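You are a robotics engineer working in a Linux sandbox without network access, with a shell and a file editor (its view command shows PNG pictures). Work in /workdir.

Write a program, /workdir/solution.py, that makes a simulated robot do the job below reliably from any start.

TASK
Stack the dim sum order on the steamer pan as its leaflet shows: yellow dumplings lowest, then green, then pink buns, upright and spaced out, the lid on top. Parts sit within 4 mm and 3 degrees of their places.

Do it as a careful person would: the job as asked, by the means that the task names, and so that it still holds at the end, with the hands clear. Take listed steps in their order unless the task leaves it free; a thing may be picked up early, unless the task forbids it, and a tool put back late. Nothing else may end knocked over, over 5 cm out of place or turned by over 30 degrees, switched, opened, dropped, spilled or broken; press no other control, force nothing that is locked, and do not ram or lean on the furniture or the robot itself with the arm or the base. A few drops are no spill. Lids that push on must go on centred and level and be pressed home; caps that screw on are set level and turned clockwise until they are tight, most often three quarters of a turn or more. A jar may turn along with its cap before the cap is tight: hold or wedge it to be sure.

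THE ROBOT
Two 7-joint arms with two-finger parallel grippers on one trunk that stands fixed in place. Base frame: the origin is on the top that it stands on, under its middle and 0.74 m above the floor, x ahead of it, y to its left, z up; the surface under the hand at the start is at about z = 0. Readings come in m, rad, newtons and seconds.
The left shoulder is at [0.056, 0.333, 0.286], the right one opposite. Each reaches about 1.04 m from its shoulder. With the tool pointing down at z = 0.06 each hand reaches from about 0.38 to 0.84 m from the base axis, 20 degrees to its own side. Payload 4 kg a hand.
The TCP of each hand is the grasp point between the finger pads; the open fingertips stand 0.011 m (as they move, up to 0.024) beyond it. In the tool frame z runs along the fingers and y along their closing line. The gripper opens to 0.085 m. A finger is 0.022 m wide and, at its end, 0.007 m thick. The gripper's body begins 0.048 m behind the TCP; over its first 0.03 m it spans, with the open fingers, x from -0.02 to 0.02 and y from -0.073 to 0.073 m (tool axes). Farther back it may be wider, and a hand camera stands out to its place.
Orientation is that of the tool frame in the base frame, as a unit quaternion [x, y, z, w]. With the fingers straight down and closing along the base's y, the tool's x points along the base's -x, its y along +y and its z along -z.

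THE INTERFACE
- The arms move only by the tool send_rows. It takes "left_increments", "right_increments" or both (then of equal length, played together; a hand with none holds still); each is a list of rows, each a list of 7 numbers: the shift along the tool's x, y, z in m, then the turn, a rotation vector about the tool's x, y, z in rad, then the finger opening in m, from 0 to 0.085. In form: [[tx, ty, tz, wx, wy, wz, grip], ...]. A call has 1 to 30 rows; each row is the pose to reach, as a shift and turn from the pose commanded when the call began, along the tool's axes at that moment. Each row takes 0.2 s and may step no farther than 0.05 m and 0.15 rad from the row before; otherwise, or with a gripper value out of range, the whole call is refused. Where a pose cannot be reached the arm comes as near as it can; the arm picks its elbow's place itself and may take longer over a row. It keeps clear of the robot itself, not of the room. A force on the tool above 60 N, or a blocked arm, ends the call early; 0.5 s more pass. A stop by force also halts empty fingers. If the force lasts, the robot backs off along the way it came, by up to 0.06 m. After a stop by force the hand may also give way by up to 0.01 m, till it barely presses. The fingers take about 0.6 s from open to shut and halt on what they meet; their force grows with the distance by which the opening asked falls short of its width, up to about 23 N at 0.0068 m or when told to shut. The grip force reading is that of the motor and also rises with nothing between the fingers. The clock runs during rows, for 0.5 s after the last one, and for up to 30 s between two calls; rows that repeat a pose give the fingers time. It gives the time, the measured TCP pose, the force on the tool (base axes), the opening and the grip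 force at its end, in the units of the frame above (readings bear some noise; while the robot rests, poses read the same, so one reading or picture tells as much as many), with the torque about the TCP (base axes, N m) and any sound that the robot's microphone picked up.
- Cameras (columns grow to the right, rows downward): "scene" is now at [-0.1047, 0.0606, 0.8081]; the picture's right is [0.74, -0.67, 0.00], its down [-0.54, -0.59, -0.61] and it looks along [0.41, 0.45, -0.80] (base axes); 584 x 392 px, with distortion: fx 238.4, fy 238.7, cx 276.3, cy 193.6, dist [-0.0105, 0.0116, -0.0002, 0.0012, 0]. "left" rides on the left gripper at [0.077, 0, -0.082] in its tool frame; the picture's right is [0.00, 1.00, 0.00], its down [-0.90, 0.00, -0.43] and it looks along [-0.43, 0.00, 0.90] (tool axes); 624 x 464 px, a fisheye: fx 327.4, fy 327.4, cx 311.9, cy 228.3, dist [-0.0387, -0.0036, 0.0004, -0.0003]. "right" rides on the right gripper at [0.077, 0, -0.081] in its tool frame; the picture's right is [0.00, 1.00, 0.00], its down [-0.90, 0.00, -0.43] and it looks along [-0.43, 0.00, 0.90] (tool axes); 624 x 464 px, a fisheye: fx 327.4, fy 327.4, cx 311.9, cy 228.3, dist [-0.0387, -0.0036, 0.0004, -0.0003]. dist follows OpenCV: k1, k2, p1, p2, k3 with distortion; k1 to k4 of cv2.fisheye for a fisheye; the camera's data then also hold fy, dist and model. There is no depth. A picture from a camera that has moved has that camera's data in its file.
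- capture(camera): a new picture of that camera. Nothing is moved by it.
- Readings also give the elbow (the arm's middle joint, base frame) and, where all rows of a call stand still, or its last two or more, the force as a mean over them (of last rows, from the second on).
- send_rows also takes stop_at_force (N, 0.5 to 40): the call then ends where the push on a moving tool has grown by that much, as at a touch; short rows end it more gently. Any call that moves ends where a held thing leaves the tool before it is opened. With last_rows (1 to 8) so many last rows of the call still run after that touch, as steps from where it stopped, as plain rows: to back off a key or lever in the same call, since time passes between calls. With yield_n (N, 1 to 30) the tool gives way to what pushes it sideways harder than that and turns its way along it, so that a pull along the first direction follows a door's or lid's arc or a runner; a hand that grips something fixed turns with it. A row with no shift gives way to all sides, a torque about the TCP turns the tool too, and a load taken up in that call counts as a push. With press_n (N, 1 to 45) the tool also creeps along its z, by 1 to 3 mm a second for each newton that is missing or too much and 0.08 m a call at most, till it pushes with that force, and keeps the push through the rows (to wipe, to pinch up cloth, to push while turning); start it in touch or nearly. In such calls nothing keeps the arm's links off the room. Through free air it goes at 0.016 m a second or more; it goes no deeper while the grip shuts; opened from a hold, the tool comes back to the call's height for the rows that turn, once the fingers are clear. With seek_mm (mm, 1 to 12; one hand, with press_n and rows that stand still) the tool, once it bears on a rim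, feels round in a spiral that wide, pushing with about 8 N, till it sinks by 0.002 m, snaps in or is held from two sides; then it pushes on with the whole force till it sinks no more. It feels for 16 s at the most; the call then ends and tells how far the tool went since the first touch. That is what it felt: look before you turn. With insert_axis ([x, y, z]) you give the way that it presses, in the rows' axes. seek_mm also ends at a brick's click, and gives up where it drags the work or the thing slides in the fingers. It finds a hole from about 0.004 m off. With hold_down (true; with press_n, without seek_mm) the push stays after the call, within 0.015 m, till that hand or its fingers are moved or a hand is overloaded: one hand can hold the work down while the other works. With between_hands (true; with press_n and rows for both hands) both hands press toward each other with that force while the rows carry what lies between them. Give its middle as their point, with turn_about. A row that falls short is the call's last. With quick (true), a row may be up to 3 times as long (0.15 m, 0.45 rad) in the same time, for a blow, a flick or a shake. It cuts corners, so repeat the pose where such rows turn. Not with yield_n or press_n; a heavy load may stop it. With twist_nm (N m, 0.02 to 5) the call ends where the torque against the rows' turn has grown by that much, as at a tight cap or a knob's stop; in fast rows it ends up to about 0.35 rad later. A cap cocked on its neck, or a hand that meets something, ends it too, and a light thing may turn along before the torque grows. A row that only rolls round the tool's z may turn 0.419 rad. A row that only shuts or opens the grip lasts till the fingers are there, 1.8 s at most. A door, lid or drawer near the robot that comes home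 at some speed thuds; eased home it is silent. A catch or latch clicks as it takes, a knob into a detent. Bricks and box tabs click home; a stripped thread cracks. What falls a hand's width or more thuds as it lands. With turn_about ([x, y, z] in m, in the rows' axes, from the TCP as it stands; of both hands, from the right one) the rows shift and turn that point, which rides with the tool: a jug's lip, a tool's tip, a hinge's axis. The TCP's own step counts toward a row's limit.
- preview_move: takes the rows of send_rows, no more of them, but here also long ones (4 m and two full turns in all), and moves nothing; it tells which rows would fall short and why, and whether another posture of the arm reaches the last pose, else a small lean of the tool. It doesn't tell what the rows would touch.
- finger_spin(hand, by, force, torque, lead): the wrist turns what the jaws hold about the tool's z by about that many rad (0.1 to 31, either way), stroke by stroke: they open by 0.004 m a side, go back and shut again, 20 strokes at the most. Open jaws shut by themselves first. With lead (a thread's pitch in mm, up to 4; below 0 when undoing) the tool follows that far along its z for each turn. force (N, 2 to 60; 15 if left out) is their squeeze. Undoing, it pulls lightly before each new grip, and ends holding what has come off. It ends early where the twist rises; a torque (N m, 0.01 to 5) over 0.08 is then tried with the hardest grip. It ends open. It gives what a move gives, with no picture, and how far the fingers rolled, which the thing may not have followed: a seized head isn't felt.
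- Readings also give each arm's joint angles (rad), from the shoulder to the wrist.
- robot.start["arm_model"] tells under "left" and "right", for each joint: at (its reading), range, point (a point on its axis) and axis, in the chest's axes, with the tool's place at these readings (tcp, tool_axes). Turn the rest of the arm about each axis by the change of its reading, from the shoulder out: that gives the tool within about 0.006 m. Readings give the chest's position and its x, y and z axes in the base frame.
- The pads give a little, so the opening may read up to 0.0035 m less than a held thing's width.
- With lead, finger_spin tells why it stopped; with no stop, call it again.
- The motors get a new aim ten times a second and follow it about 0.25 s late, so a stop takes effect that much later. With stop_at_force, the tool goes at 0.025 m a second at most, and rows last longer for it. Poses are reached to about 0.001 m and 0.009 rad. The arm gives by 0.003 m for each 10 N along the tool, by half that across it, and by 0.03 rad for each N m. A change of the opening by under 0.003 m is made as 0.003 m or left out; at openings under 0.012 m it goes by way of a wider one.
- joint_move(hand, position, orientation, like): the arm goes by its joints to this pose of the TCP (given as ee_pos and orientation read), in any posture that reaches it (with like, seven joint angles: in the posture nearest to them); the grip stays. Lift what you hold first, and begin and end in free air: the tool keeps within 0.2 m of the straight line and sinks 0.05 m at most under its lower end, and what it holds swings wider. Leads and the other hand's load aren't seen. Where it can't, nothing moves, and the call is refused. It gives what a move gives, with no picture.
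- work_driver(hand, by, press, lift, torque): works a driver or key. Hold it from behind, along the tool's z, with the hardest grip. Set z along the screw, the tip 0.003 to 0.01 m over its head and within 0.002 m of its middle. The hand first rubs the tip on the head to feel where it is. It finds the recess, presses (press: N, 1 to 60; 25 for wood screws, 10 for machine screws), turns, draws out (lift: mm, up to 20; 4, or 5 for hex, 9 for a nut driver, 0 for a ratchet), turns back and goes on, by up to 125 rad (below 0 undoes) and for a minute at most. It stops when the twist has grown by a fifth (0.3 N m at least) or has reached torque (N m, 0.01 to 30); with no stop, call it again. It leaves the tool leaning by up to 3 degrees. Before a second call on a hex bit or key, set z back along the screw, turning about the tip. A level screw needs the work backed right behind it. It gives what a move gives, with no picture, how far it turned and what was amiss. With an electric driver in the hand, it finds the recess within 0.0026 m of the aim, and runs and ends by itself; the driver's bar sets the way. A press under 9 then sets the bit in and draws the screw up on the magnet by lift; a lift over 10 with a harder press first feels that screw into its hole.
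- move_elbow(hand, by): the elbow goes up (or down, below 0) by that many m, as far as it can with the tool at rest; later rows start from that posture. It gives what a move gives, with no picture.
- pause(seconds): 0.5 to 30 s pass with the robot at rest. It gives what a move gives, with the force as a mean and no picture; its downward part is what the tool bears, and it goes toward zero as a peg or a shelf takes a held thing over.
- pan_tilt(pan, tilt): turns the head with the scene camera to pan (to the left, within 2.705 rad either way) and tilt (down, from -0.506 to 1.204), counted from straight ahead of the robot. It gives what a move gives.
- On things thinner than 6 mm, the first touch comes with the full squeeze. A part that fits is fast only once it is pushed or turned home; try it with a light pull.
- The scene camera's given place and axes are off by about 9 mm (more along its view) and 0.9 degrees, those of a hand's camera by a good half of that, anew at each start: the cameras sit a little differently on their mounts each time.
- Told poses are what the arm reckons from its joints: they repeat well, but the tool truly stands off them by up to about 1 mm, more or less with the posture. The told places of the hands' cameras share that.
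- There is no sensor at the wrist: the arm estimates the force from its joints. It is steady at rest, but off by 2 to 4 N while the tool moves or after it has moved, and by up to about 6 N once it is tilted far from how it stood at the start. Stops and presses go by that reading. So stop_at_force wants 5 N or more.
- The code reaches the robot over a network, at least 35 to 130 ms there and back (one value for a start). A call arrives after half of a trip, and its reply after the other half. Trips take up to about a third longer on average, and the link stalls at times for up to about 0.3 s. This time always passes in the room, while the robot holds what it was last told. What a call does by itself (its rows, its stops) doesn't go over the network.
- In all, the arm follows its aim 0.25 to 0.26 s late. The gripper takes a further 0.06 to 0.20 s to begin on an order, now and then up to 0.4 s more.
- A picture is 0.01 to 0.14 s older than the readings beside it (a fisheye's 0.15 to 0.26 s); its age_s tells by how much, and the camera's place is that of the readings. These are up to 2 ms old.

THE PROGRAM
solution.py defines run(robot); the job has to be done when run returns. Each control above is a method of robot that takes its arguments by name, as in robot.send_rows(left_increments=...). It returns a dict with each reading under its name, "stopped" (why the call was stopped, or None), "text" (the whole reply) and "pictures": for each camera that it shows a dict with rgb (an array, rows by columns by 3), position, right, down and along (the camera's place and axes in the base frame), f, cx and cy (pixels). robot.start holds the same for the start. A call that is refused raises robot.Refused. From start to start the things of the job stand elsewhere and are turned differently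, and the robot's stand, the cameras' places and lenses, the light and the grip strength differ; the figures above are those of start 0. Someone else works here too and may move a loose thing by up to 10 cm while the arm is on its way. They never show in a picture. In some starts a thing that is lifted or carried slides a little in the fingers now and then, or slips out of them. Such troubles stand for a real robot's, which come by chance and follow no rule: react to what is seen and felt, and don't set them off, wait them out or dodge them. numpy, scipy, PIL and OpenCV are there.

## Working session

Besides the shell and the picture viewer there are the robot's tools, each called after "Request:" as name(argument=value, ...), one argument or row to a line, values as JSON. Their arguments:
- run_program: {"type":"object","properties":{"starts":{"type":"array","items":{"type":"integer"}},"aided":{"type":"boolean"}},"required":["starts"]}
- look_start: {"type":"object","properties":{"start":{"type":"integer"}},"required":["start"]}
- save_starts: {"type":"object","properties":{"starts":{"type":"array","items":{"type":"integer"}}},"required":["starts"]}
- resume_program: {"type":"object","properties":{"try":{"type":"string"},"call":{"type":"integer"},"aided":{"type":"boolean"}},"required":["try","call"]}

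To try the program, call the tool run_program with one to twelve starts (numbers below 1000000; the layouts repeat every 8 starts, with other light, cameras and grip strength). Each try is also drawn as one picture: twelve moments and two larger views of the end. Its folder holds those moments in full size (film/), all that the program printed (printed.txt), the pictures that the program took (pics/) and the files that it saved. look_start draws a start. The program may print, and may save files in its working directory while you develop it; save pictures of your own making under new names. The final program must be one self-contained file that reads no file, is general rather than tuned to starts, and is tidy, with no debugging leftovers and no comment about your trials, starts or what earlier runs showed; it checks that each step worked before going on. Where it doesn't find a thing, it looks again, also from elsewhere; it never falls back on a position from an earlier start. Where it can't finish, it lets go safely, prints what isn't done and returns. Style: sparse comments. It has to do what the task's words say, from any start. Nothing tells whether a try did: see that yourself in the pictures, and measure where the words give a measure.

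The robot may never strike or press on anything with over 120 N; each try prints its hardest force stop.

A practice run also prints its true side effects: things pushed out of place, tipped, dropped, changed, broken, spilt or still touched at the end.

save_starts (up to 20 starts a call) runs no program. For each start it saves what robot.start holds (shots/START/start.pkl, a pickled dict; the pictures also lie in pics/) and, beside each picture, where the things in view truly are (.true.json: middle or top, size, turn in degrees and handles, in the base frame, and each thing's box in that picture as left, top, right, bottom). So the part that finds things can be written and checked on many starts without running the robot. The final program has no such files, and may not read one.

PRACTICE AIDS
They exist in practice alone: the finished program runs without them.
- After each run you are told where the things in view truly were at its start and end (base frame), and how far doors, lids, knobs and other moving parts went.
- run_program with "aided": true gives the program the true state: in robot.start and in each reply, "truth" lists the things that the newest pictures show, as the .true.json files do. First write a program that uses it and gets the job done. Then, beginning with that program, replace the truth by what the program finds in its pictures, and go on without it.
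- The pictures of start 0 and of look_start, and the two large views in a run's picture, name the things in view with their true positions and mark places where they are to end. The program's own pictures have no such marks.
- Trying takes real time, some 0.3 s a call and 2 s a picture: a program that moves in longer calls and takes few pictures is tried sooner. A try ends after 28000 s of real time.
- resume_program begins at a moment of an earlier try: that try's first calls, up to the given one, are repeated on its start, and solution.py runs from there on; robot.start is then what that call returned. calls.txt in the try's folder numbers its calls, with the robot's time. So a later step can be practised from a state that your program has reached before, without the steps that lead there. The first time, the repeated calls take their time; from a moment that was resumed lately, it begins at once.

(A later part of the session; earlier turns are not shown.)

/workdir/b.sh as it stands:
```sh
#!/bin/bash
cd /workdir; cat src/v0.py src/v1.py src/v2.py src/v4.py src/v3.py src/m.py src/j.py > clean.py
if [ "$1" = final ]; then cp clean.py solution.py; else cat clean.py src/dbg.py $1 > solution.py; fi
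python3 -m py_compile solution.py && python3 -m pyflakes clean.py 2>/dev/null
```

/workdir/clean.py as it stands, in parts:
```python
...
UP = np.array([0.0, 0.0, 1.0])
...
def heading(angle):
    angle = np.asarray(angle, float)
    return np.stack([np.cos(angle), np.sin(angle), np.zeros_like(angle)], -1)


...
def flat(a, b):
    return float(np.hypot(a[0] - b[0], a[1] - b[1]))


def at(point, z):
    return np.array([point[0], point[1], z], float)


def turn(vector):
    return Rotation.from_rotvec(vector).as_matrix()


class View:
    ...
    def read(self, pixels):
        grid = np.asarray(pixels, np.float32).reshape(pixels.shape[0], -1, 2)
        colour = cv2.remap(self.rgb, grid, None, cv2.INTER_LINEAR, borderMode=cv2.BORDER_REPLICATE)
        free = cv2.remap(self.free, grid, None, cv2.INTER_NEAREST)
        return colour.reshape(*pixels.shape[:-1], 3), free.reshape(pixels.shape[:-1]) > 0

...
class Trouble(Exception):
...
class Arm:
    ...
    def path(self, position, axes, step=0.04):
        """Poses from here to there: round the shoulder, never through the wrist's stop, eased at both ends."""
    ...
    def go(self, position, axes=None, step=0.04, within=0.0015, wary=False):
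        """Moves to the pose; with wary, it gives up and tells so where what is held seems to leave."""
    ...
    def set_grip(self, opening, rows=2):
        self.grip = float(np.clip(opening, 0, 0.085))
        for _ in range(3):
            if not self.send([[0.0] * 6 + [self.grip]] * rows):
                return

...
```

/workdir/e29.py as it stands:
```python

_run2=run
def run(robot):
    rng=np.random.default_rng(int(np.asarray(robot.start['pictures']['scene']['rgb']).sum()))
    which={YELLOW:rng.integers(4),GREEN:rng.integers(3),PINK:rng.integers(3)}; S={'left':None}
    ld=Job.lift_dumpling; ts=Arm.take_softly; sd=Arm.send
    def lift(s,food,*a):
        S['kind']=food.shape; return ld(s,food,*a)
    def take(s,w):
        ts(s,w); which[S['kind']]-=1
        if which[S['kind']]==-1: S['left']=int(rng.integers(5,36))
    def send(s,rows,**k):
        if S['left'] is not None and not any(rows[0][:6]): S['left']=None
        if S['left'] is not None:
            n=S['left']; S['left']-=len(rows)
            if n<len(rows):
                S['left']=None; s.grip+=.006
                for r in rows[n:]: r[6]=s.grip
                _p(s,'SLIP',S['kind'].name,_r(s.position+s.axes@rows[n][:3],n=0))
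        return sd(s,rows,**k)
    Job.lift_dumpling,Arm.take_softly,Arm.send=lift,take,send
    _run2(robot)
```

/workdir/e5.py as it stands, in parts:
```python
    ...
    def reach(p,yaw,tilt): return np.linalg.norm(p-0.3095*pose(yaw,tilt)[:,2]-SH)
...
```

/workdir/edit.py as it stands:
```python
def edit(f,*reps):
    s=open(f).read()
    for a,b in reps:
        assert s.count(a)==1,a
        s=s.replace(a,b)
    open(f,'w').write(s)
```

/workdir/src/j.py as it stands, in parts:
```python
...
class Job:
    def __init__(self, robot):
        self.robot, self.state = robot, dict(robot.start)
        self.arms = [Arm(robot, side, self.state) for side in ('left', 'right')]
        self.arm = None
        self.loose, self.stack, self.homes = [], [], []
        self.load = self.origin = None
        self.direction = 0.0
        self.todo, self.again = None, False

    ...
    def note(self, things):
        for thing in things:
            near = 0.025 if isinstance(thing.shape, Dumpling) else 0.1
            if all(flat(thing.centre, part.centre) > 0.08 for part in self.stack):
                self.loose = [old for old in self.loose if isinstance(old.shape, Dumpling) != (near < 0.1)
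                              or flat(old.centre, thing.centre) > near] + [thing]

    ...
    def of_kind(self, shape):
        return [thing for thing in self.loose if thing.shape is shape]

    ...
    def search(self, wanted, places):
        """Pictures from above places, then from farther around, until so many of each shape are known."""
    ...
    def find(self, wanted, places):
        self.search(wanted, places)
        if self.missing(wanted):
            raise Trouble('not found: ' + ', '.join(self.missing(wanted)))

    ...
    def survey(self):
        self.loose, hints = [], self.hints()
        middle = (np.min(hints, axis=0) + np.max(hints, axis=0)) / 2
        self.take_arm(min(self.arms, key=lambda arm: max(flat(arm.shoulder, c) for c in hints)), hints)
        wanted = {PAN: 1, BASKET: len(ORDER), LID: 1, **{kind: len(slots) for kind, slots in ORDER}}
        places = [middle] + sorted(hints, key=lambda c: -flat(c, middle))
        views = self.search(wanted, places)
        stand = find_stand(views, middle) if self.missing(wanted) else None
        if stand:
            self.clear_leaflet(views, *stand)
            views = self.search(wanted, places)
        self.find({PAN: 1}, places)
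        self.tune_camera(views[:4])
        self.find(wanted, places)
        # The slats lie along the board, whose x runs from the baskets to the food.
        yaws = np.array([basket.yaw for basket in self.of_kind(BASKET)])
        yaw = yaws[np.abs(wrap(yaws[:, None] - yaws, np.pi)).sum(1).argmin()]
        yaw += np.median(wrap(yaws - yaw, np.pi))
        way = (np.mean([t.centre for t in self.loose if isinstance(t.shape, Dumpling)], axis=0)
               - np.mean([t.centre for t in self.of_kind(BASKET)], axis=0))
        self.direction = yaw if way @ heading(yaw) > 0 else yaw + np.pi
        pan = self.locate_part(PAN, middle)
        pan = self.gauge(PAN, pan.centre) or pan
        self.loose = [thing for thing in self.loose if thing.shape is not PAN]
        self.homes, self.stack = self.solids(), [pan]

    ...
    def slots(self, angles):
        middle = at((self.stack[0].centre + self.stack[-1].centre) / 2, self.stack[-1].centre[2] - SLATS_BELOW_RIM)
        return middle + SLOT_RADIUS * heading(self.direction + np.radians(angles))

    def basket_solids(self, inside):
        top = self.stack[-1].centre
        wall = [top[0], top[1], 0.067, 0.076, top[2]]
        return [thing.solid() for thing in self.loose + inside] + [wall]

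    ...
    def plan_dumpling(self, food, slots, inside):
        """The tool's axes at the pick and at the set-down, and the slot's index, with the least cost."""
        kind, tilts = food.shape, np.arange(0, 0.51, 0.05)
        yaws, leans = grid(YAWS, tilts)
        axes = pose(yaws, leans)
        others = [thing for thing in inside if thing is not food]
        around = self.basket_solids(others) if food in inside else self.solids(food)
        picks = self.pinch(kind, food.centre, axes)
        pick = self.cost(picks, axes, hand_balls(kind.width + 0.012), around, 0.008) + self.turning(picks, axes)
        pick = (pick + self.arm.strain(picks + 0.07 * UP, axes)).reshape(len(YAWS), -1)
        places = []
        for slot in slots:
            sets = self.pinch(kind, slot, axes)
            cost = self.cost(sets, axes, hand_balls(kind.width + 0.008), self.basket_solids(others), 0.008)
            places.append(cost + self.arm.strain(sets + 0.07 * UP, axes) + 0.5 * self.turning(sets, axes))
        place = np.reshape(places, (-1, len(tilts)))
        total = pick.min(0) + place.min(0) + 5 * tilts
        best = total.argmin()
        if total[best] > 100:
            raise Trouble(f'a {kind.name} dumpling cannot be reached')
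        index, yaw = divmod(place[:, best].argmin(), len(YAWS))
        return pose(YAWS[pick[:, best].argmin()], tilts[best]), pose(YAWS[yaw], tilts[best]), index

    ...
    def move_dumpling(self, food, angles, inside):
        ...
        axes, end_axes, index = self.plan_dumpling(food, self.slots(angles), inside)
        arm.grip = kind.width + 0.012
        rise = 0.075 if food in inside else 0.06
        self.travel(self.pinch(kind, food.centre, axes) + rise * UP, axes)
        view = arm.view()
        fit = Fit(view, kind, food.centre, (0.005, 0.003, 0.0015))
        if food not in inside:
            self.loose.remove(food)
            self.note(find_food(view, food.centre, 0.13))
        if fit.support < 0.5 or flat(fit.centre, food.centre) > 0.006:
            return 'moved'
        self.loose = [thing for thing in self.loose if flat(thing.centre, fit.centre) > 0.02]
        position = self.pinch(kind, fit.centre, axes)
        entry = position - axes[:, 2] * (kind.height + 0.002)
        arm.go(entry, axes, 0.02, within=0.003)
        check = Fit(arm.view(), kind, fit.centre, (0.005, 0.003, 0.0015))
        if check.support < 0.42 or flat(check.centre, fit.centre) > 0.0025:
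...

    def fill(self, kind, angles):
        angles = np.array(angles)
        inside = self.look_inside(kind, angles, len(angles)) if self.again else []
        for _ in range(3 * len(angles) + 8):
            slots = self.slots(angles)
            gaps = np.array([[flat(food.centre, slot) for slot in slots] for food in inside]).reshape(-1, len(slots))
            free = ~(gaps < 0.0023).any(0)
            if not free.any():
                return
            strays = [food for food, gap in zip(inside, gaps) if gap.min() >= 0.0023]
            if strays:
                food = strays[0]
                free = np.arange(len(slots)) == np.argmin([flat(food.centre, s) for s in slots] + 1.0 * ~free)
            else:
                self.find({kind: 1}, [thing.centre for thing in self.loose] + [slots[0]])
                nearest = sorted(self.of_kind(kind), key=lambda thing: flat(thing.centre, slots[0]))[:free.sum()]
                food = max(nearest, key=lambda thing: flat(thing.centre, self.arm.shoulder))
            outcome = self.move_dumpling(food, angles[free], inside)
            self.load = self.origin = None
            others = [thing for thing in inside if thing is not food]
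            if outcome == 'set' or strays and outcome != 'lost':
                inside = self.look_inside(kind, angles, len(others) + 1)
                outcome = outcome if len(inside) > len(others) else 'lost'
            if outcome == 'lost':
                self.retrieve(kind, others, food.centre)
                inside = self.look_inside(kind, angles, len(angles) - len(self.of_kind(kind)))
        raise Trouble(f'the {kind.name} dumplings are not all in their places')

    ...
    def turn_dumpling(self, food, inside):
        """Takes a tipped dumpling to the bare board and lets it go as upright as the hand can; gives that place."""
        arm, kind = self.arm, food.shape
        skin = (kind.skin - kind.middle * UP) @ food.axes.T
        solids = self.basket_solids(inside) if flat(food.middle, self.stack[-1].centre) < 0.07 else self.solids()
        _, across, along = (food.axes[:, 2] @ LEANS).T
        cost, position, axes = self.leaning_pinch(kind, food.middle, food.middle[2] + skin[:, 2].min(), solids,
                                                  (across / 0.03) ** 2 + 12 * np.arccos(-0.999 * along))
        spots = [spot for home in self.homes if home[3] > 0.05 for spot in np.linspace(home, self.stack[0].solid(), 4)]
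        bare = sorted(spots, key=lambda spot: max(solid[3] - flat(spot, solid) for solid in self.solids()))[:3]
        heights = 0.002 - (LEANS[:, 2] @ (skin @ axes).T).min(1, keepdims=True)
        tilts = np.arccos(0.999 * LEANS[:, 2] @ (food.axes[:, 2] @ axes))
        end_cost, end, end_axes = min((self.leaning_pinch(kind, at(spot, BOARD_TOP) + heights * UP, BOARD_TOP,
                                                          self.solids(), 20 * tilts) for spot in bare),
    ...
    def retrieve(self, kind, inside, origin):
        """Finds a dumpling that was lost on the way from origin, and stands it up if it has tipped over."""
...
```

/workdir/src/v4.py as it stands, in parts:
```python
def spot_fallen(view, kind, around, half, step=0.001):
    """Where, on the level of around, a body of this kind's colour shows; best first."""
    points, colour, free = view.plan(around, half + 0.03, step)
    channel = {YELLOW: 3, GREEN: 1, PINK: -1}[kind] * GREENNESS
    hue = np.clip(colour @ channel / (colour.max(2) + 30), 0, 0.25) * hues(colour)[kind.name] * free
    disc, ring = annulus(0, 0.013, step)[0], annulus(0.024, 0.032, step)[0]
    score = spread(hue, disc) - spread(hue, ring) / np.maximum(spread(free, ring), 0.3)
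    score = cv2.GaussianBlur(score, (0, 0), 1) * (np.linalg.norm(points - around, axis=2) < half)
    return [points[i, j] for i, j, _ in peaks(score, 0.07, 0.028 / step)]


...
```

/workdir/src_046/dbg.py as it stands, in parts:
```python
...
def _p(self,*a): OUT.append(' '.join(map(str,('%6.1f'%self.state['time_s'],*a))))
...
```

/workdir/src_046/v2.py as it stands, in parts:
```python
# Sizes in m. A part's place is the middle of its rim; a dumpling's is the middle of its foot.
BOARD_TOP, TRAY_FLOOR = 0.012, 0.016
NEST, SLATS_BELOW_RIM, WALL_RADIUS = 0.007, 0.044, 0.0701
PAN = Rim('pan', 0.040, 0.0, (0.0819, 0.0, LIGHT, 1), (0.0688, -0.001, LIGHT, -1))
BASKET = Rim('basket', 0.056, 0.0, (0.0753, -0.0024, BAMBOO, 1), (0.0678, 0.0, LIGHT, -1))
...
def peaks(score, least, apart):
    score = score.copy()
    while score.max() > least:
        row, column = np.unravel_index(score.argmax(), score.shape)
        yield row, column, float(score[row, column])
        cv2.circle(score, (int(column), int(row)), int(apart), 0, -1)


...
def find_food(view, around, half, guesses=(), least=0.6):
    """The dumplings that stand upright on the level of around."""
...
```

View /workdir/v/a.png

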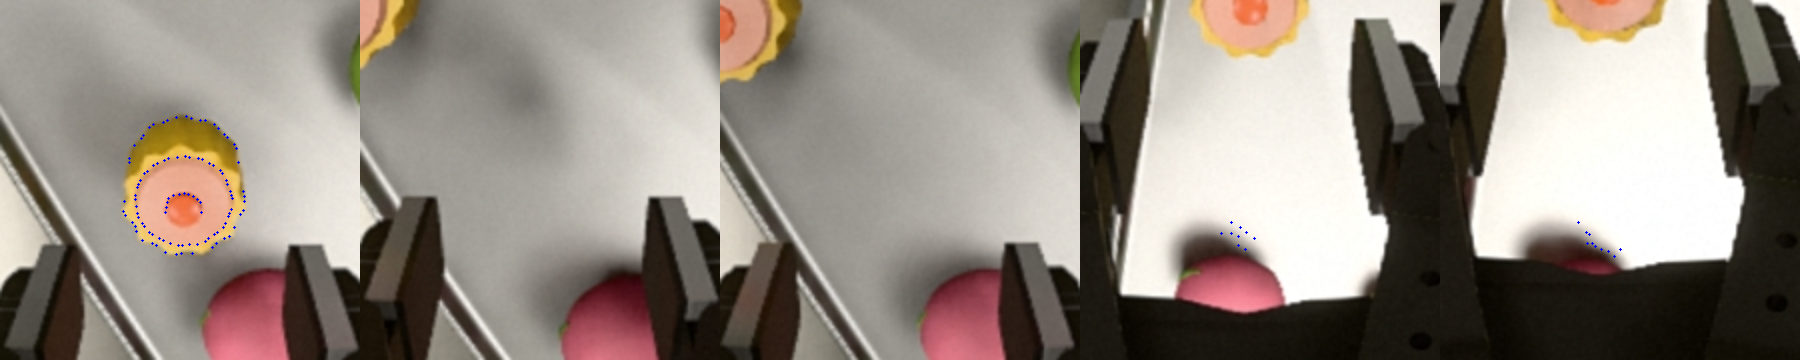

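```bash
cd /workdir && python3 - <<'E'
from edit import edit
edit('src/v2.py',("BOARD_TOP, TRAY_FLOOR = 0.012, 0.016\n","BOARD_TOP, TRAY_FLOOR, TRAY_TOP = 0.012, 0.016, 0.024\nTRAY = np.array([[1, 1, 0], [1, -1, 0], [-1, -1, 0], [-1, 1, 0]]) * [0.0835, 0.161, 0]\n"))
edit('src/j.py',
("self.loose, self.stack, self.homes = [], [], []","self.loose, self.stack, self.homes, self.tray = [], [], [], []"),
("""        way = (np.mean([t.centre for t in self.loose if isinstance(t.shape, Dumpling)], axis=0)
               - np.mean([t.centre for t in self.of_kind(BASKET)], axis=0))
        self.direction = yaw if way @ heading(yaw) > 0 else yaw + np.pi
""","""        food = np.mean([thing.centre for thing in self.loose if isinstance(thing.shape, Dumpling)], axis=0)
        way = food - np.mean([thing.centre for thing in self.of_kind(BASKET)], axis=0)
        self.direction = yaw if way @ heading(yaw) > 0 else yaw + np.pi
        rim = food + np.linspace(TRAY, np.roll(TRAY, 1, 0), 30).reshape(-1, 3) @ turn(yaw * UP).T
        self.tray = [[x, y, -1, 0.003, TRAY_TOP] for x, y, _ in rim]
"""),
("else self.solids(food)\n","else self.solids(food) + self.tray\n"),
("""        solids = self.basket_solids(inside) if flat(food.middle, self.stack[-1].centre) < 0.07 else self.solids()
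""","""        in_basket = flat(food.middle, self.stack[-1].centre) < 0.07
        solids = self.basket_solids(inside) if in_basket else self.solids() + self.tray
"""),
("self.note(find_food(view, food.centre, 0.13))","self.note(find_food(view, at(food.centre, TRAY_FLOOR), 0.13))"),
("""                food = max(nearest, key=lambda thing: flat(thing.centre, self.arm.shoulder))
""","""                fallen = [thing for thing in self.of_kind(kind) if thing.centre[2] != TRAY_FLOOR]
                food = max(fallen or nearest, key=lambda thing: flat(thing.centre, self.arm.shoulder))
"""),
)
edit('src/v4.py',
('''"""Where, on the level of around, a body of this kind's colour shows; best first."""''','''"""Where, on the level of around, such a dumpling stands or a body of its colour shows; best first."""'''),
("""    return [points[i, j] for i, j, _ in peaks(score, 0.07, 0.028 / step)]
""","""    standing = [food.middle for food in find_food(view, around - 0.018 * UP, half + 0.02) if food.shape is kind]
    spots = standing + [points[i, j] for i, j, _ in peaks(cv2.GaussianBlur(score, (0, 0), 1), 0.07, 0.028 / step)]
    return [spot for spot in spots if flat(spot, around) < half]
"""),
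("""    score = cv2.GaussianBlur(score, (0, 0), 1) * (np.linalg.norm(points - around, axis=2) < half)
""",""))
E
cat src/v4.py | head -16; OMP_NUM_THREADS=1 python3 t62.py | grep -v "^[0-9]" | cut -c1-60
```

```text
def spot_fallen(view, kind, around, half, step=0.001):
    """Where, on the level of around, such a dumpling stands or a body of its colour shows; best first."""
    points, colour, free = view.plan(around, half + 0.03, step)
    channel = {YELLOW: 3, GREEN: 1, PINK: -1}[kind] * GREENNESS
    hue = np.clip(colour @ channel / (colour.max(2) + 30), 0, 0.25) * hues(colour)[kind.name] * free
    disc, ring = annulus(0, 0.013, step)[0], annulus(0.024, 0.032, step)[0]
    score = spread(hue, disc) - spread(hue, ring) / np.maximum(spread(free, ring), 0.3)
    standing = [food.middle for food in find_food(view, around - 0.018 * UP, half + 0.02) if food.shape is kind]
    spots = standing + [points[i, j] for i, j, _ in peaks(cv2.GaussianBlur(score, (0, 0), 1), 0.07, 0.028 / step)]
    return [spot for spot in spots if flat(spot, around) < half]


def find_fallen(views, kind, guess, floor):
    """The dumpling spotted near guess, however it lies, from pictures of several sides; None if they show none."""
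      True 138 est 138 [(0.79, 0), (0.58, 124), (0.57, 95), 
      True 137 est 136 [(0.84, 0), (0.77, 6), (0.55, 145), (
      True 137 est 137 [(0.84, 0), (0.74, 1), (0.59, 118), (
      True 115 est 116 [(0.82, 0), (0.81, 0), (0.71, 3), (0.
      True 0 est 0 [(0.88, 0), (0.62, 32), (0.61, 40), (0.6,
      True 137 est 136 [(0.76, 0), (0.75, 0), (0.57, 106), (
      True 147 est 147 [(0.8, 0), (0.8, 1), (0.78, 4), (0.78
      True 0 est 10 [(0.81, 0), (0.8, 25), (0.77, 157), (0.7
      True 24 est 25 [(0.74, 0), (0.6, 86), (0.59, 23), (0.5
      True 103 est 104 [(0.84, 0), (0.84, 1), (0.75, 3), (0.
      True 148 est 149 [(0.72, 0), (0.71, 11), (0.7, 15), (0
      True 92 est 92 [(0.55, 0), (0.51, 5), (0.46, 7), (0.44
      False 96 est 92 [(0.57, 0), (0.44, 18), (0.43, 86), (0
      False 96 est 99 [(0.59, 0), (0.47, 65), (0.45, 15), (0
```

```bash
cd /workdir && python3 - <<'E'
from edit import edit
edit('src/j.py',
("""                self.find({kind: 1}, [thing.centre for thing in self.loose] + [slots[0]])
                nearest = sorted(self.of_kind(kind), key=lambda thing: flat(thing.centre, slots[0]))[:free.sum()]
                fallen = [thing for thing in self.of_kind(kind) if thing.centre[2] != TRAY_FLOOR]
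                food = max(fallen or nearest, key=lambda thing: flat(thing.centre, self.arm.shoulder))
""","""                food = self.next_dumpling(kind, free.sum(), inside)
"""),
("""    def fill(self, kind, angles):
""","""    def next_dumpling(self, kind, count, inside):
        \"\"\"One that has fallen off the tray, else, of the count that are nearest to the stack, the farthest to reach.\"\"\"
        top = self.stack[-1].centre
        self.search({kind: 1}, [thing.centre for thing in self.loose] + [top])
        if not self.of_kind(kind):
            self.retrieve(kind, inside, top)
        known = sorted(self.of_kind(kind), key=lambda thing: flat(thing.centre, top))
        if not known:
            raise Trouble(f'a {kind.name} dumpling is not to be found')
        fallen = [thing for thing in known if thing.centre[2] != TRAY_FLOOR]
        return max(fallen or known[:count], key=lambda thing: flat(thing.centre, self.arm.shoulder))

    def fill(self, kind, angles):
"""))
E
python3 - <<'E'
s=open('/workdir/e29.py').read()
s=s.replace("    _run2(robot)\n","""    go=Arm.go; S['n']=0
    def go2(self,position,axes=None,step=.04,within=.0015,wary=False):
        if wary and not TR['job'].stack:
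            S['n']+=1
            if S['n']==2:
                P,A=self.path(position,axes,.02); k=int(.24*len(P)); go(self,P[k],A[k],step,within); self.set_grip(.012); robot.pause(seconds=1); _p(self,'SLIP stand'); return False
        return go(self,position,axes,step,within,wary)
    Arm.go=go2
    _run2(robot)
""")
open('/workdir/e29.py','w').write(s)
E
./b.sh e29.py; awk 'length>120' clean.py; wc -l clean.py
```

```text
1621 clean.py
```

Request:
run_program(
  starts=[83,77,79,86,87,88],
  aided=true,
)

```text
start 83: the program ran to its end; ended at 809 s after 509 calls; force stops 0; side effects: dimsum pork1 on the floor; picture: runs/048_start83/film.png
truly, at the start (base frame, m): dim sum basket middle [0.574, 0.185, 0.04], turned 80.0 degrees; pork dumpling middle [0.702, 0.686, 0.03], turned 80.0 degrees; pork dumpling middle [0.655, 0.77, 0.03], turned 130.0 degrees; pork dumpling middle [0.594, 0.781, 0.03], turned 180.0 degrees; pork dumpling middle [0.458, 0.731, 0.03], turned -130.0 degrees; dim sum basket middle [0.401, 0.207, 0.04], turned 80.0 degrees; chive dumpling middle [0.716, 0.759, 0.032], turned 80.0 degrees; chive dumpling middle [0.58, 0.709, 0.032], turned 130.0 degrees; chive dumpling middle [0.472, 0.803, 0.032], turned 180.0 degrees; dim sum basket middle [0.432, 0.379, 0.04], turned 80.0 degrees; peach bun middle [0.641, 0.697, 0.034], turned 80.0 degrees; peach bun middle [0.519, 0.72, 0.034], turned 130.0 degrees; peach bun middle [0.533, 0.792, 0.034], turned 180.0 degrees; dim sum lid middle [0.466, 0.581, 0.042], turned 80.0 degrees; dim sum leaflet middle [0.248, 0.59, 0.133], turned 79.0 degrees; staff t-shirt middle [0.278, -0.023, 0.044], its own corners (two of the hem, then the upper outer ends) [[0.372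, -0.031, 0.004], [0.264, -0.04, 0.002], [0.38, 0.09, 0.012], [0.336, -0.094, 0.001]], the middle of its top edge [0.175, 0.029, 0.005], 12% lying open
truly, at the end (base frame, m): dim sum basket middle [0.574, 0.185, 0.04], turned 80.0 degrees; pork dumpling middle [1.266, 1.135, -0.725], turned 140.0 degrees; pork dumpling middle [0.625, 0.48, 0.071], turned 117.0 degrees; pork dumpling middle [0.616, 0.434, 0.071], turned 86.0 degrees; pork dumpling middle [0.577, 0.488, 0.071], turned -147.0 degrees; dim sum basket middle [0.401, 0.207, 0.04], turned 80.0 degrees; chive dumpling middle [0.716, 0.759, 0.032], turned 80.0 degrees; chive dumpling middle [0.58, 0.709, 0.032], turned 130.0 degrees; chive dumpling middle [0.472, 0.803, 0.032], turned 180.0 degrees; dim sum basket middle [0.597, 0.461, 0.073], turned 80.0 degrees; peach bun middle [0.641, 0.697, 0.034], turned 80.0 degrees; peach bun middle [0.519, 0.72, 0.034], turned 130.0 degrees; peach bun middle [0.533, 0.792, 0.034], turned 180.0 degrees; dim sum lid middle [0.466, 0.581, 0.042], turned 80.0 degrees; dim sum tray middle [0.587, 0.745, 0.018], turned 80.0 degrees; dim sum leaflet middle [0.248, 0.59, 0.133], turned 79.0 degrees
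Trying again: a yellow dumpling is not to be found
Trying again: a yellow dumpling is not to be found
Not done: the yellow dumplings and all above them (a yellow dumpling is not to be found).
end t 809.1 calls 321 pics 174 elbow 0.131

start 77: the program ran to its end; ended at 1687 s after 1043 calls; force stops 0; side effects: none; picture: runs/048_start77/film.png
truly, at the start (base frame, m): dim sum basket middle [0.601, 0.106, 0.04], turned 78.0 degrees; pork dumpling middle [0.738, 0.605, 0.03], turned 79.0 degrees; pork dumpling middle [0.692, 0.69, 0.03], turned 129.0 degrees; pork dumpling middle [0.631, 0.702, 0.03], turned 179.0 degrees; pork dumpling middle [0.495, 0.653, 0.03], turned -131.0 degrees; dim sum basket middle [0.428, 0.13, 0.04], turned 79.0 degrees; chive dumpling middle [0.616, 0.629, 0.032], turned 129.0 degrees; chive dumpling middle [0.509, 0.726, 0.032], turned 179.0 degrees; dim sum basket middle [0.461, 0.302, 0.04], turned 79.0 degrees; peach bun middle [0.677, 0.617, 0.034], turned 79.0 degrees; peach bun middle [0.556, 0.641, 0.034], turned 129.0 degrees; peach bun middle [0.57, 0.714, 0.034], turned 179.0 degrees; dim sum lid middle [0.5, 0.504, 0.042], turned 79.0 degrees; dim sum leaflet middle [0.564, 0.354, 0.089], turned 130.0 degrees; staff t-shirt middle [0.301, -0.097, 0.044], its own corners (two of the hem, then the upper outer ends) [[0.395, -0.106, 0.004], [0.287, -0.113, 0.002], [0.405, 0.014, 0.012], [0.358, -0.169, 0.001]], the middle of its top edge [0.199, -0.043, 0.005], 12% lying open; dim sum board middle [0.569, 0.393, 0.006], turned 79.0 degrees
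truly, at the end (base frame, m): dim sum basket middle [0.628, 0.38, 0.122], turned 79.0 degrees; dim sum basket middle [0.627, 0.38, 0.171], turned 78.0 degrees; dim sum basket middle [0.627, 0.381, 0.073], turned 79.0 degrees; peach bun middle [0.551, 0.883, 0.018], turned 124.0 degrees; peach bun middle [0.651, 0.407, 0.173], turned -156.0 degrees; peach bun middle [0.639, 0.348, 0.173], turned 161.0 degrees; dim sum lid middle [0.5, 0.504, 0.042], turned 79.0 degrees; dim sum tray middle [0.624, 0.665, 0.018], turned 79.0 degrees; folded staff t-shirt middle [0.414, -0.383, 0.029], turned 80.0 degrees; dim sum leaflet middle [0.272, 0.744, 0.02], turned 80.0 degrees
The leaflet lies on the parts; it is laid aside.
Trying again: the pink dumplings are not all in their places
Trying again: the pink dumplings are not all in their places
Not done: the pink dumplings and all above them (the pink dumplings are not all in their places).
end t 1687.4 calls 679 pics 352 elbow 0.127

start 79: the program ran to its end; ended at 789 s after 605 calls; force stops 0; side effects: none; picture: runs/048_start79/film.png
truly, at the start (base frame, m): dim sum basket middle [0.269, -0.226, 0.04], turned 35.0 degrees; pork dumpling middle [0.713, 0.04, 0.03], turned 35.0 degrees; pork dumpling middle [0.738, 0.133, 0.03], turned 85.0 degrees; pork dumpling middle [0.703, 0.184, 0.03], turned 135.0 degrees; pork dumpling middle [0.571, 0.243, 0.03], turned -175.0 degrees; dim sum basket middle [0.161, -0.089, 0.04], turned 35.0 degrees; chive dumpling middle [0.774, 0.082, 0.032], turned 35.0 degrees; chive dumpling middle [0.642, 0.141, 0.032], turned 85.0 degrees; chive dumpling middle [0.632, 0.285, 0.032], turned 135.0 degrees; dim sum basket middle [0.304, 0.011, 0.04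], turned 35.0 degrees; peach bun middle [0.677, 0.09, 0.034], turned 35.0 degrees; peach bun middle [0.606, 0.192, 0.034], turned 85.0 degrees; peach bun middle [0.667, 0.234, 0.034], turned 135.0 degrees; dim sum lid middle [0.471, 0.131, 0.042], turned 35.0 degrees; dim sum leaflet middle [0.338, 0.308, 0.133], turned 37.0 degrees; steamer pan middle [0.479, -0.046, 0.032], turned 35.0 degrees
truly, at the end (base frame, m): dim sum basket middle [0.479, -0.046, 0.122], turned 35.0 degrees; dim sum basket middle [0.478, -0.046, 0.171], turned 35.0 degrees; dim sum basket middle [0.479, -0.046, 0.073], turned 35.0 degrees; dim sum lid middle [0.479, -0.046, 0.222], turned 35.0 degrees; steamer pan middle [0.479, -0.046, 0.032], turned 35.0 degrees; dim sum board middle [0.444, 0.003, 0.006], turned 35.0 degrees
A yellow dumpling has tipped over; it is stood up.
A yellow dumpling has tipped over; it is stood up.
The order is stacked.
end t 789.1 calls 437 pics 160 elbow 0.159

start 86: the program ran to its end; ended at 854 s after 631 calls; force stops 0; side effects: none; picture: runs/048_start86/film.png
truly, at the start (base frame, m): dim sum basket middle [0.6, 0.128, 0.04], turned 81.0 degrees; pork dumpling middle [0.717, 0.632, 0.03], turned 81.0 degrees; pork dumpling middle [0.668, 0.715, 0.03], turned 131.0 degrees; pork dumpling middle [0.606, 0.725, 0.03], turned -179.0 degrees; pork dumpling middle [0.472, 0.671, 0.03], turned -129.0 degrees; dim sum basket middle [0.426, 0.146, 0.04], turned 81.0 degrees; chive dumpling middle [0.729, 0.705, 0.032], turned 81.0 degrees; chive dumpling middle [0.595, 0.652, 0.032], turned 131.0 degrees; chive dumpling middle [0.484, 0.744, 0.032], turned -179.0 degrees; dim sum basket middle [0.454, 0.319, 0.04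], turned 81.0 degrees; peach bun middle [0.656, 0.642, 0.034], turned 81.0 degrees; peach bun middle [0.533, 0.661, 0.034], turned 131.0 degrees; peach bun middle [0.545, 0.734, 0.034], turned -179.0 degrees; dim sum lid middle [0.483, 0.522, 0.042], turned 81.0 degrees; folded staff t-shirt middle [0.433, -0.367, 0.029], turned 82.0 degrees; folded staff t-shirt middle [0.439, -0.362, 0.01], turned 80.0 degrees
truly, at the end (base frame, m): dim sum basket middle [0.615, 0.403, 0.122], turned 81.0 degrees; dim sum basket middle [0.616, 0.404, 0.171], turned 81.0 degrees; dim sum basket middle [0.614, 0.404, 0.073], turned 81.0 degrees; dim sum lid middle [0.617, 0.405, 0.222], turned 81.0 degrees; steamer pan middle [0.616, 0.404, 0.032], turned 81.0 degrees; dim sum board middle [0.557, 0.414, 0.006], turned 81.0 degrees; dim sum tray middle [0.601, 0.688, 0.018], turned 81.0 degrees; folded staff t-shirt middle [0.433, -0.367, 0.029], turned 82.0 degrees
A yellow dumpling has tipped over; it is stood up.
A green dumpling has tipped over; it is stood up.
The order is stacked.
end t 853.5 calls 444 pics 177 elbow 0.145

start 87: the program ran to its end; ended at 893 s after 692 calls; force stops 0; side effects: none; picture: runs/048_start87/film.png
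truly, at the start (base frame, m): dim sum basket middle [0.269, -0.226, 0.04], turned 35.0 degrees; pork dumpling middle [0.713, 0.04, 0.03], turned 35.0 degrees; pork dumpling middle [0.738, 0.133, 0.03], turned 85.0 degrees; pork dumpling middle [0.703, 0.184, 0.03], turned 135.0 degrees; pork dumpling middle [0.571, 0.243, 0.03], turned -175.0 degrees; dim sum basket middle [0.161, -0.089, 0.04], turned 35.0 degrees; chive dumpling middle [0.774, 0.082, 0.032], turned 35.0 degrees; chive dumpling middle [0.642, 0.141, 0.032], turned 85.0 degrees; chive dumpling middle [0.632, 0.285, 0.032], turned 135.0 degrees; dim sum basket middle [0.304, 0.011, 0.04], turned 35.0 degrees; peach bun middle [0.677, 0.09, 0.034], turned 35.0 degrees; peach bun middle [0.606, 0.192, 0.034], turned 85.0 degrees; peach bun middle [0.667, 0.234, 0.034], turned 135.0 degrees; dim sum lid middle [0.471, 0.131, 0.042], turned 35.0 degrees; dim sum leaflet middle [0.338, 0.308, 0.133], turned 37.0 degrees; steamer pan middle [0.479, -0.046, 0.032], turned 35.0 degrees
truly, at the end (base frame, m): dim sum basket middle [0.478, -0.046, 0.122], turned 34.0 degrees; dim sum basket middle [0.479, -0.047, 0.171], turned 34.0 degrees; dim sum basket middle [0.479, -0.046, 0.073], turned 35.0 degrees; dim sum lid middle [0.479, -0.046, 0.222], turned 34.0 degrees; steamer pan middle [0.479, -0.046, 0.032], turned 35.0 degrees; dim sum board middle [0.444, 0.003, 0.006], turned 35.0 degrees; dim sum tray middle [0.673, 0.163, 0.018], turned 35.0 degrees; dim sum leaflet middle [0.338, 0.308, 0.133], turned 37.0 degrees
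A yellow dumpling has tipped over; it is stood up.
A yellow dumpling has tipped over; it is stood up.
A yellow dumpling has tipped over; it is stood up.
A yellow dumpling has tipped over; it is stood up.
The order is stacked.
end t 893.3 calls 496 pics 183 elbow 0.166

start 88: the program ran to its end; ended at 1143 s after 727 calls; force stops 0; side effects: none; picture: runs/048_start88/film.png
truly, at the start (base frame, m): dim sum basket middle [0.548, 0.223, 0.04], turned 82.0 degrees; pork dumpling middle [0.657, 0.729, 0.03], turned 82.0 degrees; pork dumpling middle [0.606, 0.811, 0.03], turned 132.0 degrees; pork dumpling middle [0.544, 0.82, 0.03], turned -178.0 degrees; pork dumpling middle [0.411, 0.764, 0.03], turned -128.0 degrees; dim sum basket middle [0.375, 0.238, 0.04], turned 82.0 degrees; chive dumpling middle [0.667, 0.803, 0.032], turned 82.0 degrees; chive dumpling middle [0.534, 0.747, 0.032], turned 132.0 degrees; chive dumpling middle [0.421, 0.837, 0.032], turned -178.0 degrees; dim sum basket middle [0.399, 0.411, 0.04], turned 82.0 degrees; peach bun middle [0.595, 0.738, 0.034], turned 82.0 degrees; peach bun middle [0.472, 0.755, 0.034], turned 132.0 degrees; peach bun middle [0.483, 0.828, 0.034], turned -178.0 degrees; dim sum lid middle [0.424, 0.614, 0.042], turned 82.0 degrees; dim sum leaflet middle [0.221, 0.59, 0.133], turned 82.0 degrees; staff t-shirt middle [0.261, 0.004, 0.044], its own corners (two of the hem, then the upper outer ends) [[0.356, -0.001, 0.004], [0.248, -0.014, 0.002], [0.359, 0.121, 0.012], [0.322, -0.065, 0.001]], the middle of its top edge [0.156, 0.051, 0.005], 12% lying open
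truly, at the end (base frame, m): dim sum basket middle [0.548, 0.223, 0.04], turned 82.0 degrees; pork dumpling middle [0.558, 0.515, 0.071], turned 32.0 degrees; pork dumpling middle [0.592, 0.458, 0.072], turned -65.0 degrees; pork dumpling middle [0.572, 0.488, 0.072], turned -145.0 degrees; pork dumpling middle [0.58, 0.475, 0.101], turned -120.0 degrees; dim sum basket middle [0.375, 0.238, 0.04], turned 82.0 degrees; chive dumpling middle [0.667, 0.803, 0.032], turned 82.0 degrees; chive dumpling middle [0.534, 0.747, 0.032], turned 132.0 degrees; chive dumpling middle [0.421, 0.837, 0.032], turned -178.0 degrees; dim sum basket middle [0.562, 0.5, 0.073], turned 81.0 degrees; peach bun middle [0.595, 0.738, 0.034], turned 82.0 degrees; peach bun middle [0.472, 0.755, 0.034], turned 132.0 degrees; peach bun middle [0.483, 0.828, 0.034], turned -178.0 degrees; dim sum lid middle [0.424, 0.614, 0.042], turned 82.0 degrees; dim sum tray middle [0.539, 0.783, 0.018], turned 82.0 degrees; dim sum leaflet middle [0.221, 0.59, 0.133], turned 82.0 degrees
A yellow dumpling has tipped over; it is stood up.
Trying again: a tipped yellow dumpling cannot be reached
A yellow dumpling has tipped over; it is stood up.
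A yellow dumpling has tipped over; it is stood up.
A yellow dumpling has tipped over; it is stood up.
Trying again: a tipped yellow dumpling cannot be reached
A yellow dumpling has tipped over; it is stood up.
Not done: the yellow dumplings and all above them (a yellow dumpling is not to be found).
end t 1142.6 calls 456 pics 255 elbow 0.186
```

```bash
cd /workdir && for r in runs/048_*; do echo == $r; grep -v -E "elbow|GRIP|mount|survey|STACKED|SOUND|holds False" $r/notes.txt | cut -c1-110; done
```

```text
== runs/048_start77
 106.4 SLIP stand
 357.8 SLIP yellow [598.0, 362.0, 110.0]
 400.2 filled yellow [0.3, 1.4, 1.5, 0.3] ['[-0.6, 0.3, -0.0]', '[-0.3, 0.9, -0.0]', '[0.1, 1.2, -0.0]', '[0.8
 535.8 SLIP green [594.0, 387.0, 158.0]
 545.9 filled green [1.8, 0.8, 0.4] ['[0.6, -1.3, 0.5]', '[-0.2, 0.7, 0.5]', '[0.5, -0.6, 0.5]']
 560.0   loose basket ([-0.1, -2.1, -8.5], [0.7, 1.5], 79.1, 's0.93') true-est [1.0, 1.1, 1.9] yaw 78.0 tilt 0
 604.4 SLIP pink [678.0, 586.0, 254.0]
 608.0 pink lost from [678.0, 617.0, 16.0] tilt 0.25 
 669.8   LOST not found pink
 780.4 pink moved from [557.0, 872.0, 16.0] tilt 0.25 
 800.8 pink moved from [556.0, 873.0, 16.0] tilt 0.25 
 823.6 pink moved from [557.0, 872.0, 16.0] tilt 0.25 
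 844.7 pink moved from [557.0, 871.0, 16.0] tilt 0.25 
 865.9 pink moved from [557.0, 872.0, 16.0] tilt 0.25 
 888.8 pink moved from [557.0, 873.0, 16.0] tilt 0.25 
 910.3 pink moved from [557.0, 871.0, 16.0] tilt 0.25 
 931.3 pink moved from [557.0, 872.0, 16.0] tilt 0.25 
 953.1 pink moved from [556.0, 872.0, 16.0] tilt 0.25 
 977.3 pink moved from [557.0, 871.0, 16.0] tilt 0.25 
 999.8 pink moved from [556.0, 872.0, 16.0] tilt 0.25 
1019.5 pink moved from [556.0, 872.0, 16.0] tilt 0.25 
1039.9 pink moved from [557.0, 871.0, 16.0] tilt 0.25 
1061.5 pink moved from [556.0, 873.0, 16.0] tilt 0.25 
1067.6 UNWIND left [-0.78, 0.85, 0.13, 0.44, -0.04, 1.61, -0.21]
1103.4 pink moved from [557.0, 873.0, 16.0] tilt 0.25 
1113.9 pink moved from [552.0, 869.0, 16.0] tilt 0.24 
1136.3 pink moved from [557.0, 872.0, 16.0] tilt 0.25 
1157.0 pink moved from [557.0, 871.0, 16.0] tilt 0.25 
1177.6 pink moved from [556.0, 873.0, 16.0] tilt 0.25 
1200.0 pink moved from [556.0, 872.0, 16.0] tilt 0.25 
1221.4 pink moved from [556.0, 872.0, 16.0] tilt 0.25 
1243.2 pink moved from [556.0, 873.0, 16.0] tilt 0.25 
1263.1 pink moved from [557.0, 872.0, 16.0] tilt 0.25 
1286.8 pink moved from [557.0, 872.0, 16.0] tilt 0.25 
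1310.1 pink moved from [557.0, 871.0, 16.0] tilt 0.25 
1332.4 pink moved from [556.0, 872.0, 16.0] tilt 0.25 
1354.5 pink moved from [557.0, 873.0, 16.0] tilt 0.25 
1377.0 pink moved from [557.0, 871.0, 16.0] tilt 0.26 
1398.8 pink moved from [557.0, 871.0, 16.0] tilt 0.25 
1422.4 pink moved from [557.0, 872.0, 16.0] tilt 0.25 
1442.9 pink moved from [557.0, 873.0, 16.0] tilt 0.25 
1450.7 UNWIND left [-0.77, 0.84, 0.16, 0.46, -0.07, 1.6, -0.2]
1485.5 pink moved from [558.0, 872.0, 16.0] tilt 0.25 
1497.1 pink moved from [553.0, 870.0, 16.0] tilt 0.25 
1509.2 pink moved from [553.0, 871.0, 16.0] tilt 0.26 
1519.7 pink moved from [551.0, 869.0, 16.0] tilt 0.25 
1531.0 pink moved from [552.0, 870.0, 16.0] tilt 0.25 
1543.1 pink moved from [552.0, 870.0, 16.0] tilt 0.25 
1554.4 pink moved from [552.0, 869.0, 16.0] tilt 0.25 
1565.6 pink moved from [553.0, 871.0, 16.0] tilt 0.25 
1577.7 pink moved from [553.0, 871.0, 16.0] tilt 0.25 
1588.9 pink moved from [552.0, 870.0, 16.0] tilt 0.25 
1600.8 pink moved from [552.0, 870.0, 16.0] tilt 0.25 
1611.4 pink moved from [552.0, 869.0, 16.0] tilt 0.25 
1623.4 pink moved from [553.0, 871.0, 16.0] tilt 0.26 
1634.6 pink moved from [553.0, 871.0, 16.0] tilt 0.25 
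1653.9 pink moved from [556.0, 873.0, 16.0] tilt 0.25 
1664.9 pink moved from [551.0, 871.0, 16.0] tilt 0.25 
1684.8 pink moved from [557.0, 871.0, 16.0] tilt 0.25 
== runs/048_start79
 126.3 SLIP yellow [585.0, -26.0, 154.0]
 128.8 yellow lost from [712.0, 41.0, 16.0] tilt 0.20 
 149.4   FOUND yellow [604.0, 6.0, 29.0] tilt 94 ('true', 92, [-0.1, -1.4, -1.9]) pic 28
 162.2   lean yaw -120 0.9
 187.1   lean yaw -105 -0.6
 187.9 STOP stopped in row 2 (left hand): the held thing left the tool; the comman rows 9 grip 31.0 30.4
 211.7   FOUND yellow [264.0, -25.0, 28.0] tilt 94 ('true', 92, [0.9, -0.7, -0.6]) pic 35
 217.7   lean yaw 37 0.5
 239.1   lean yaw -105 -0.6
 264.5   FOUND yellow [301.0, -1.0, 27.0] tilt 1 ('true', 0, [0.2, -1.2, -0.6]) pic 42
 418.1 filled yellow [1.9, 0.3, 1.2, 0.8] ['[-0.4, 0.0, -0.0]', '[0.4, -1.2, -0.0]', '[0.6, -0.4, -0.0]', '[0.
 431.7   loose basket ([-1.7, -2.0, -3.9], [1.1, 1.9], 36.8, 's0.95') true-est [1.2, 0.7, 3.9] yaw 35.0 tilt 0
 544.2 SLIP green [459.0, -16.0, 195.0]
 548.2 green lost from [631.0, 286.0, 16.0] tilt 0.01 
 562.2   FOUND green [462.0, -17.0, 122.0] tilt 0 ('true', 0, [-0.1, -1.3, 0.3]) pic 109
 593.9 green set from [462.0, -16.0, 106.0] tilt 0.01 stray
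 595.3 filled green [0.2, 0.9, 0.9] ['[0.1, -1.3, 0.5]', '[1.0, -1.1, 0.5]', '[1.3, -1.2, 0.5]']
 675.3 pink moved from [677.0, 92.0, 16.0] tilt 0.20 
 734.1 SLIP pink [458.0, -16.0, 248.0]
 735.4 pink lost from [606.0, 193.0, 16.0] tilt 0.00 
 749.1   FOUND pink [459.0, -16.0, 173.0] tilt 10 ('true', 0, [-0.7, -1.4, 0.1]) pic 152
 752.6 filled pink [1.2, 1.3, 0.8] ['[-0.6, -0.3, 0.5]', '[0.3, -0.1, 0.5]', '[-0.4, -1.1, 0.5]']
== runs/048_start83
 186.9 SLIP yellow [692.0, 643.0, 156.0]
 191.6 yellow lost from [702.0, 686.0, 16.0] tilt 0.30 
 231.9   LOST not found yellow
 461.6   LOST not found yellow
 466.9 UNWIND left [-0.86, 0.8, 0.09, 0.5, -0.07, 1.84, 0.51]
 631.4   LOST not found yellow
 636.0 UNWIND left [-0.85, 0.78, 0.1, 0.55, -0.07, 1.81, 0.5]
 806.8   LOST not found yellow
== runs/048_start86
 215.3 SLIP yellow [622.0, 584.0, 153.0]
 219.6 yellow lost from [606.0, 724.0, 16.0] tilt 0.10 
 256.7   FOUND yellow [701.0, 529.0, 28.0] tilt 95 ('true', 92, [0.4, -0.4, -1.1]) pic 51
 263.0   lean yaw 98 -0.1
 284.8   lean yaw 105 1.0
 308.0   FOUND yellow [512.0, 332.0, 27.0] tilt 1 ('true', 0, [0.2, 0.3, -1.1]) pic 58
 378.0 filled yellow [0.4, 0.7, 0.8, 0.3] ['[0.9, 0.7, -0.0]', '[0.4, -0.4, -0.0]', '[0.5, 0.2, -0.0]', '[1.0,
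 496.7 SLIP green [570.0, 540.0, 197.0]
 501.9 green lost from [483.0, 744.0, 16.0] tilt 0.00 
 542.1   FOUND green [606.0, 544.0, 29.0] tilt 116 ('true', 115, [0.0, 0.7, -0.6]) pic 112
 550.5   lean yaw 128 -0.0
 574.5   lean yaw 60 1.0
 595.7   FOUND green [587.0, 198.0, 27.0] tilt 0 ('true', 0, [1.3, 0.6, 1.4]) pic 119
 634.9 filled green [0.8, 1.0, 1.1] ['[-0.2, -0.0, 0.5]', '[0.6, 1.3, 0.5]', '[1.4, 0.7, 0.5]']
 752.8 SLIP pink [533.0, 661.0, 92.0]
 755.5 pink lost from [533.0, 660.0, 16.0] tilt 0.01 
 777.4   FOUND pink [534.0, 666.0, 33.0] tilt 4 ('true', 0, [1.4, 0.8, 1.4]) pic 161
 815.1 filled pink [0.2, 1.2, 0.7] ['[1.1, -0.3, 0.5]', '[-0.1, -1.9, 0.5]', '[0.6, -0.6, 0.5]']
== runs/048_start87
 162.1 SLIP yellow [705.0, 94.0, 155.0]
 166.1 yellow lost from [738.0, 133.0, 16.0] tilt 0.20 
 185.7   FOUND yellow [703.0, 11.0, 32.0] tilt 93 ('true', 92, [-0.6, 0.6, -1.3]) pic 36
 190.3   lean yaw -22 0.2
 216.5   lean yaw 60 1.0
 237.5   FOUND yellow [375.0, 13.0, 27.0] tilt 94 ('true', 92, [-0.5, -0.1, -0.2]) pic 43
 250.3   lean yaw 53 1.0
 271.7   lean yaw 60 1.0
 292.7   FOUND yellow [362.0, -8.0, 28.0] tilt 94 ('true', 92, [0.3, 0.1, -0.5]) pic 50
 299.3   lean yaw -120 -0.5
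 317.1   lean yaw -105 -0.6
 341.8   FOUND yellow [308.0, 15.0, 28.0] tilt 94 ('true', 92, [-0.3, -0.1, -0.8]) pic 57
 348.9   lean yaw 75 -0.5
 367.2   lean yaw 60 1.0
 390.6   FOUND yellow [361.0, -8.0, 27.0] tilt 0 ('true', 0, [0.4, -0.5, -0.6]) pic 64
 433.8 yellow moved from [702.0, 183.0, 16.0] tilt 0.04 
 435.3 yellow moved from [704.0, 184.0, 16.0] tilt 0.05 
 497.6 filled yellow [0.9, 0.5, 1.0, 0.7] ['[1.0, 0.4, -0.0]', '[-0.0, -0.1, -0.0]', '[0.5, -0.2, -0.0]', '[0.
 620.8 SLIP green [459.0, -18.0, 201.0]
 624.9 green lost from [630.0, 286.0, 16.0] tilt 0.00 
 638.4   FOUND green [460.0, -16.0, 122.0] tilt 0 ('true', 0, [0.3, 0.8, 0.3]) pic 125
 665.4 green set from [459.0, -15.0, 106.0] tilt 0.00 stray
 666.7 filled green [0.8, 1.5, 1.2] ['[1.1, -0.2, 0.5]', '[-1.6, 1.1, 0.5]', '[-0.5, -0.6, 0.5]']
 730.2 SLIP pink [511.0, -44.0, 251.0]
 731.5 pink lost from [654.0, 95.0, 16.0] tilt 0.20 
 750.6   FOUND pink [522.0, -59.0, 173.0] tilt 11 ('true', 0, [0.8, -1.5, -0.1]) pic 151
 783.8 pink set from [522.0, -60.0, 155.0] tilt 0.30 stray
 856.0 filled pink [1.2, 1.2, 2.0] ['[-0.3, 0.5, 0.5]', '[-1.0, -0.2, 0.5]', '[2.1, 0.1, 0.5]']
== runs/048_start88
 123.3    holds True true-est [-2.3, 0.1, -0.4] yaw 136.0 tilt 0 op -1.0
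 130.8 SLIP yellow [578.0, 477.0, 111.0]
 172.2   FOUND yellow [589.0, 466.0, 73.0] tilt 95 ('true', 92, [-0.6, 0.9, -1.3]) pic 31
 180.4 UNWIND left [-0.31, 0.81, 0.02, 0.49, -0.02, 1.84, 1.63]
 269.4   FOUND yellow [570.0, 483.0, 73.0] tilt 93 ('true', 92, [-0.6, 0.1, -0.8]) pic 51
 275.5   lean yaw -60 0.8
 296.4   lean yaw -45 -0.6
 316.6   FOUND yellow [408.0, 405.0, 27.0] tilt 1 ('true', 0, [-1.0, 0.4, -1.2]) pic 58
 402.5   FOUND yellow [574.0, 490.0, 73.0] tilt 93 ('true', 92, [-1.2, 0.0, -1.0]) pic 78
 408.8   lean yaw -60 0.8
 429.7   lean yaw -45 -0.6
 468.0   FOUND yellow [592.0, 459.0, 74.0] tilt 95 ('true', 92, [-1.1, 0.3, -2.0]) pic 90
 475.1 UNWIND left [-0.16, 0.34, 0.02, 1.31, -0.01, 1.49, -1.52]
 512.3    holds True true-est [-2.3, -0.2, 0.1] yaw -175.0 tilt 0 op -0.6
 595.2   FOUND yellow [591.0, 458.0, 80.0] tilt 89 ('true', 92, [0.3, -0.3, -8.4]) pic 120
 604.9   lean yaw -60 0.3
 631.6   lean yaw 105 1.0
 730.4   LOST not found yellow
 889.2   LOST not found yellow
1140.3   LOST not found yellow
```

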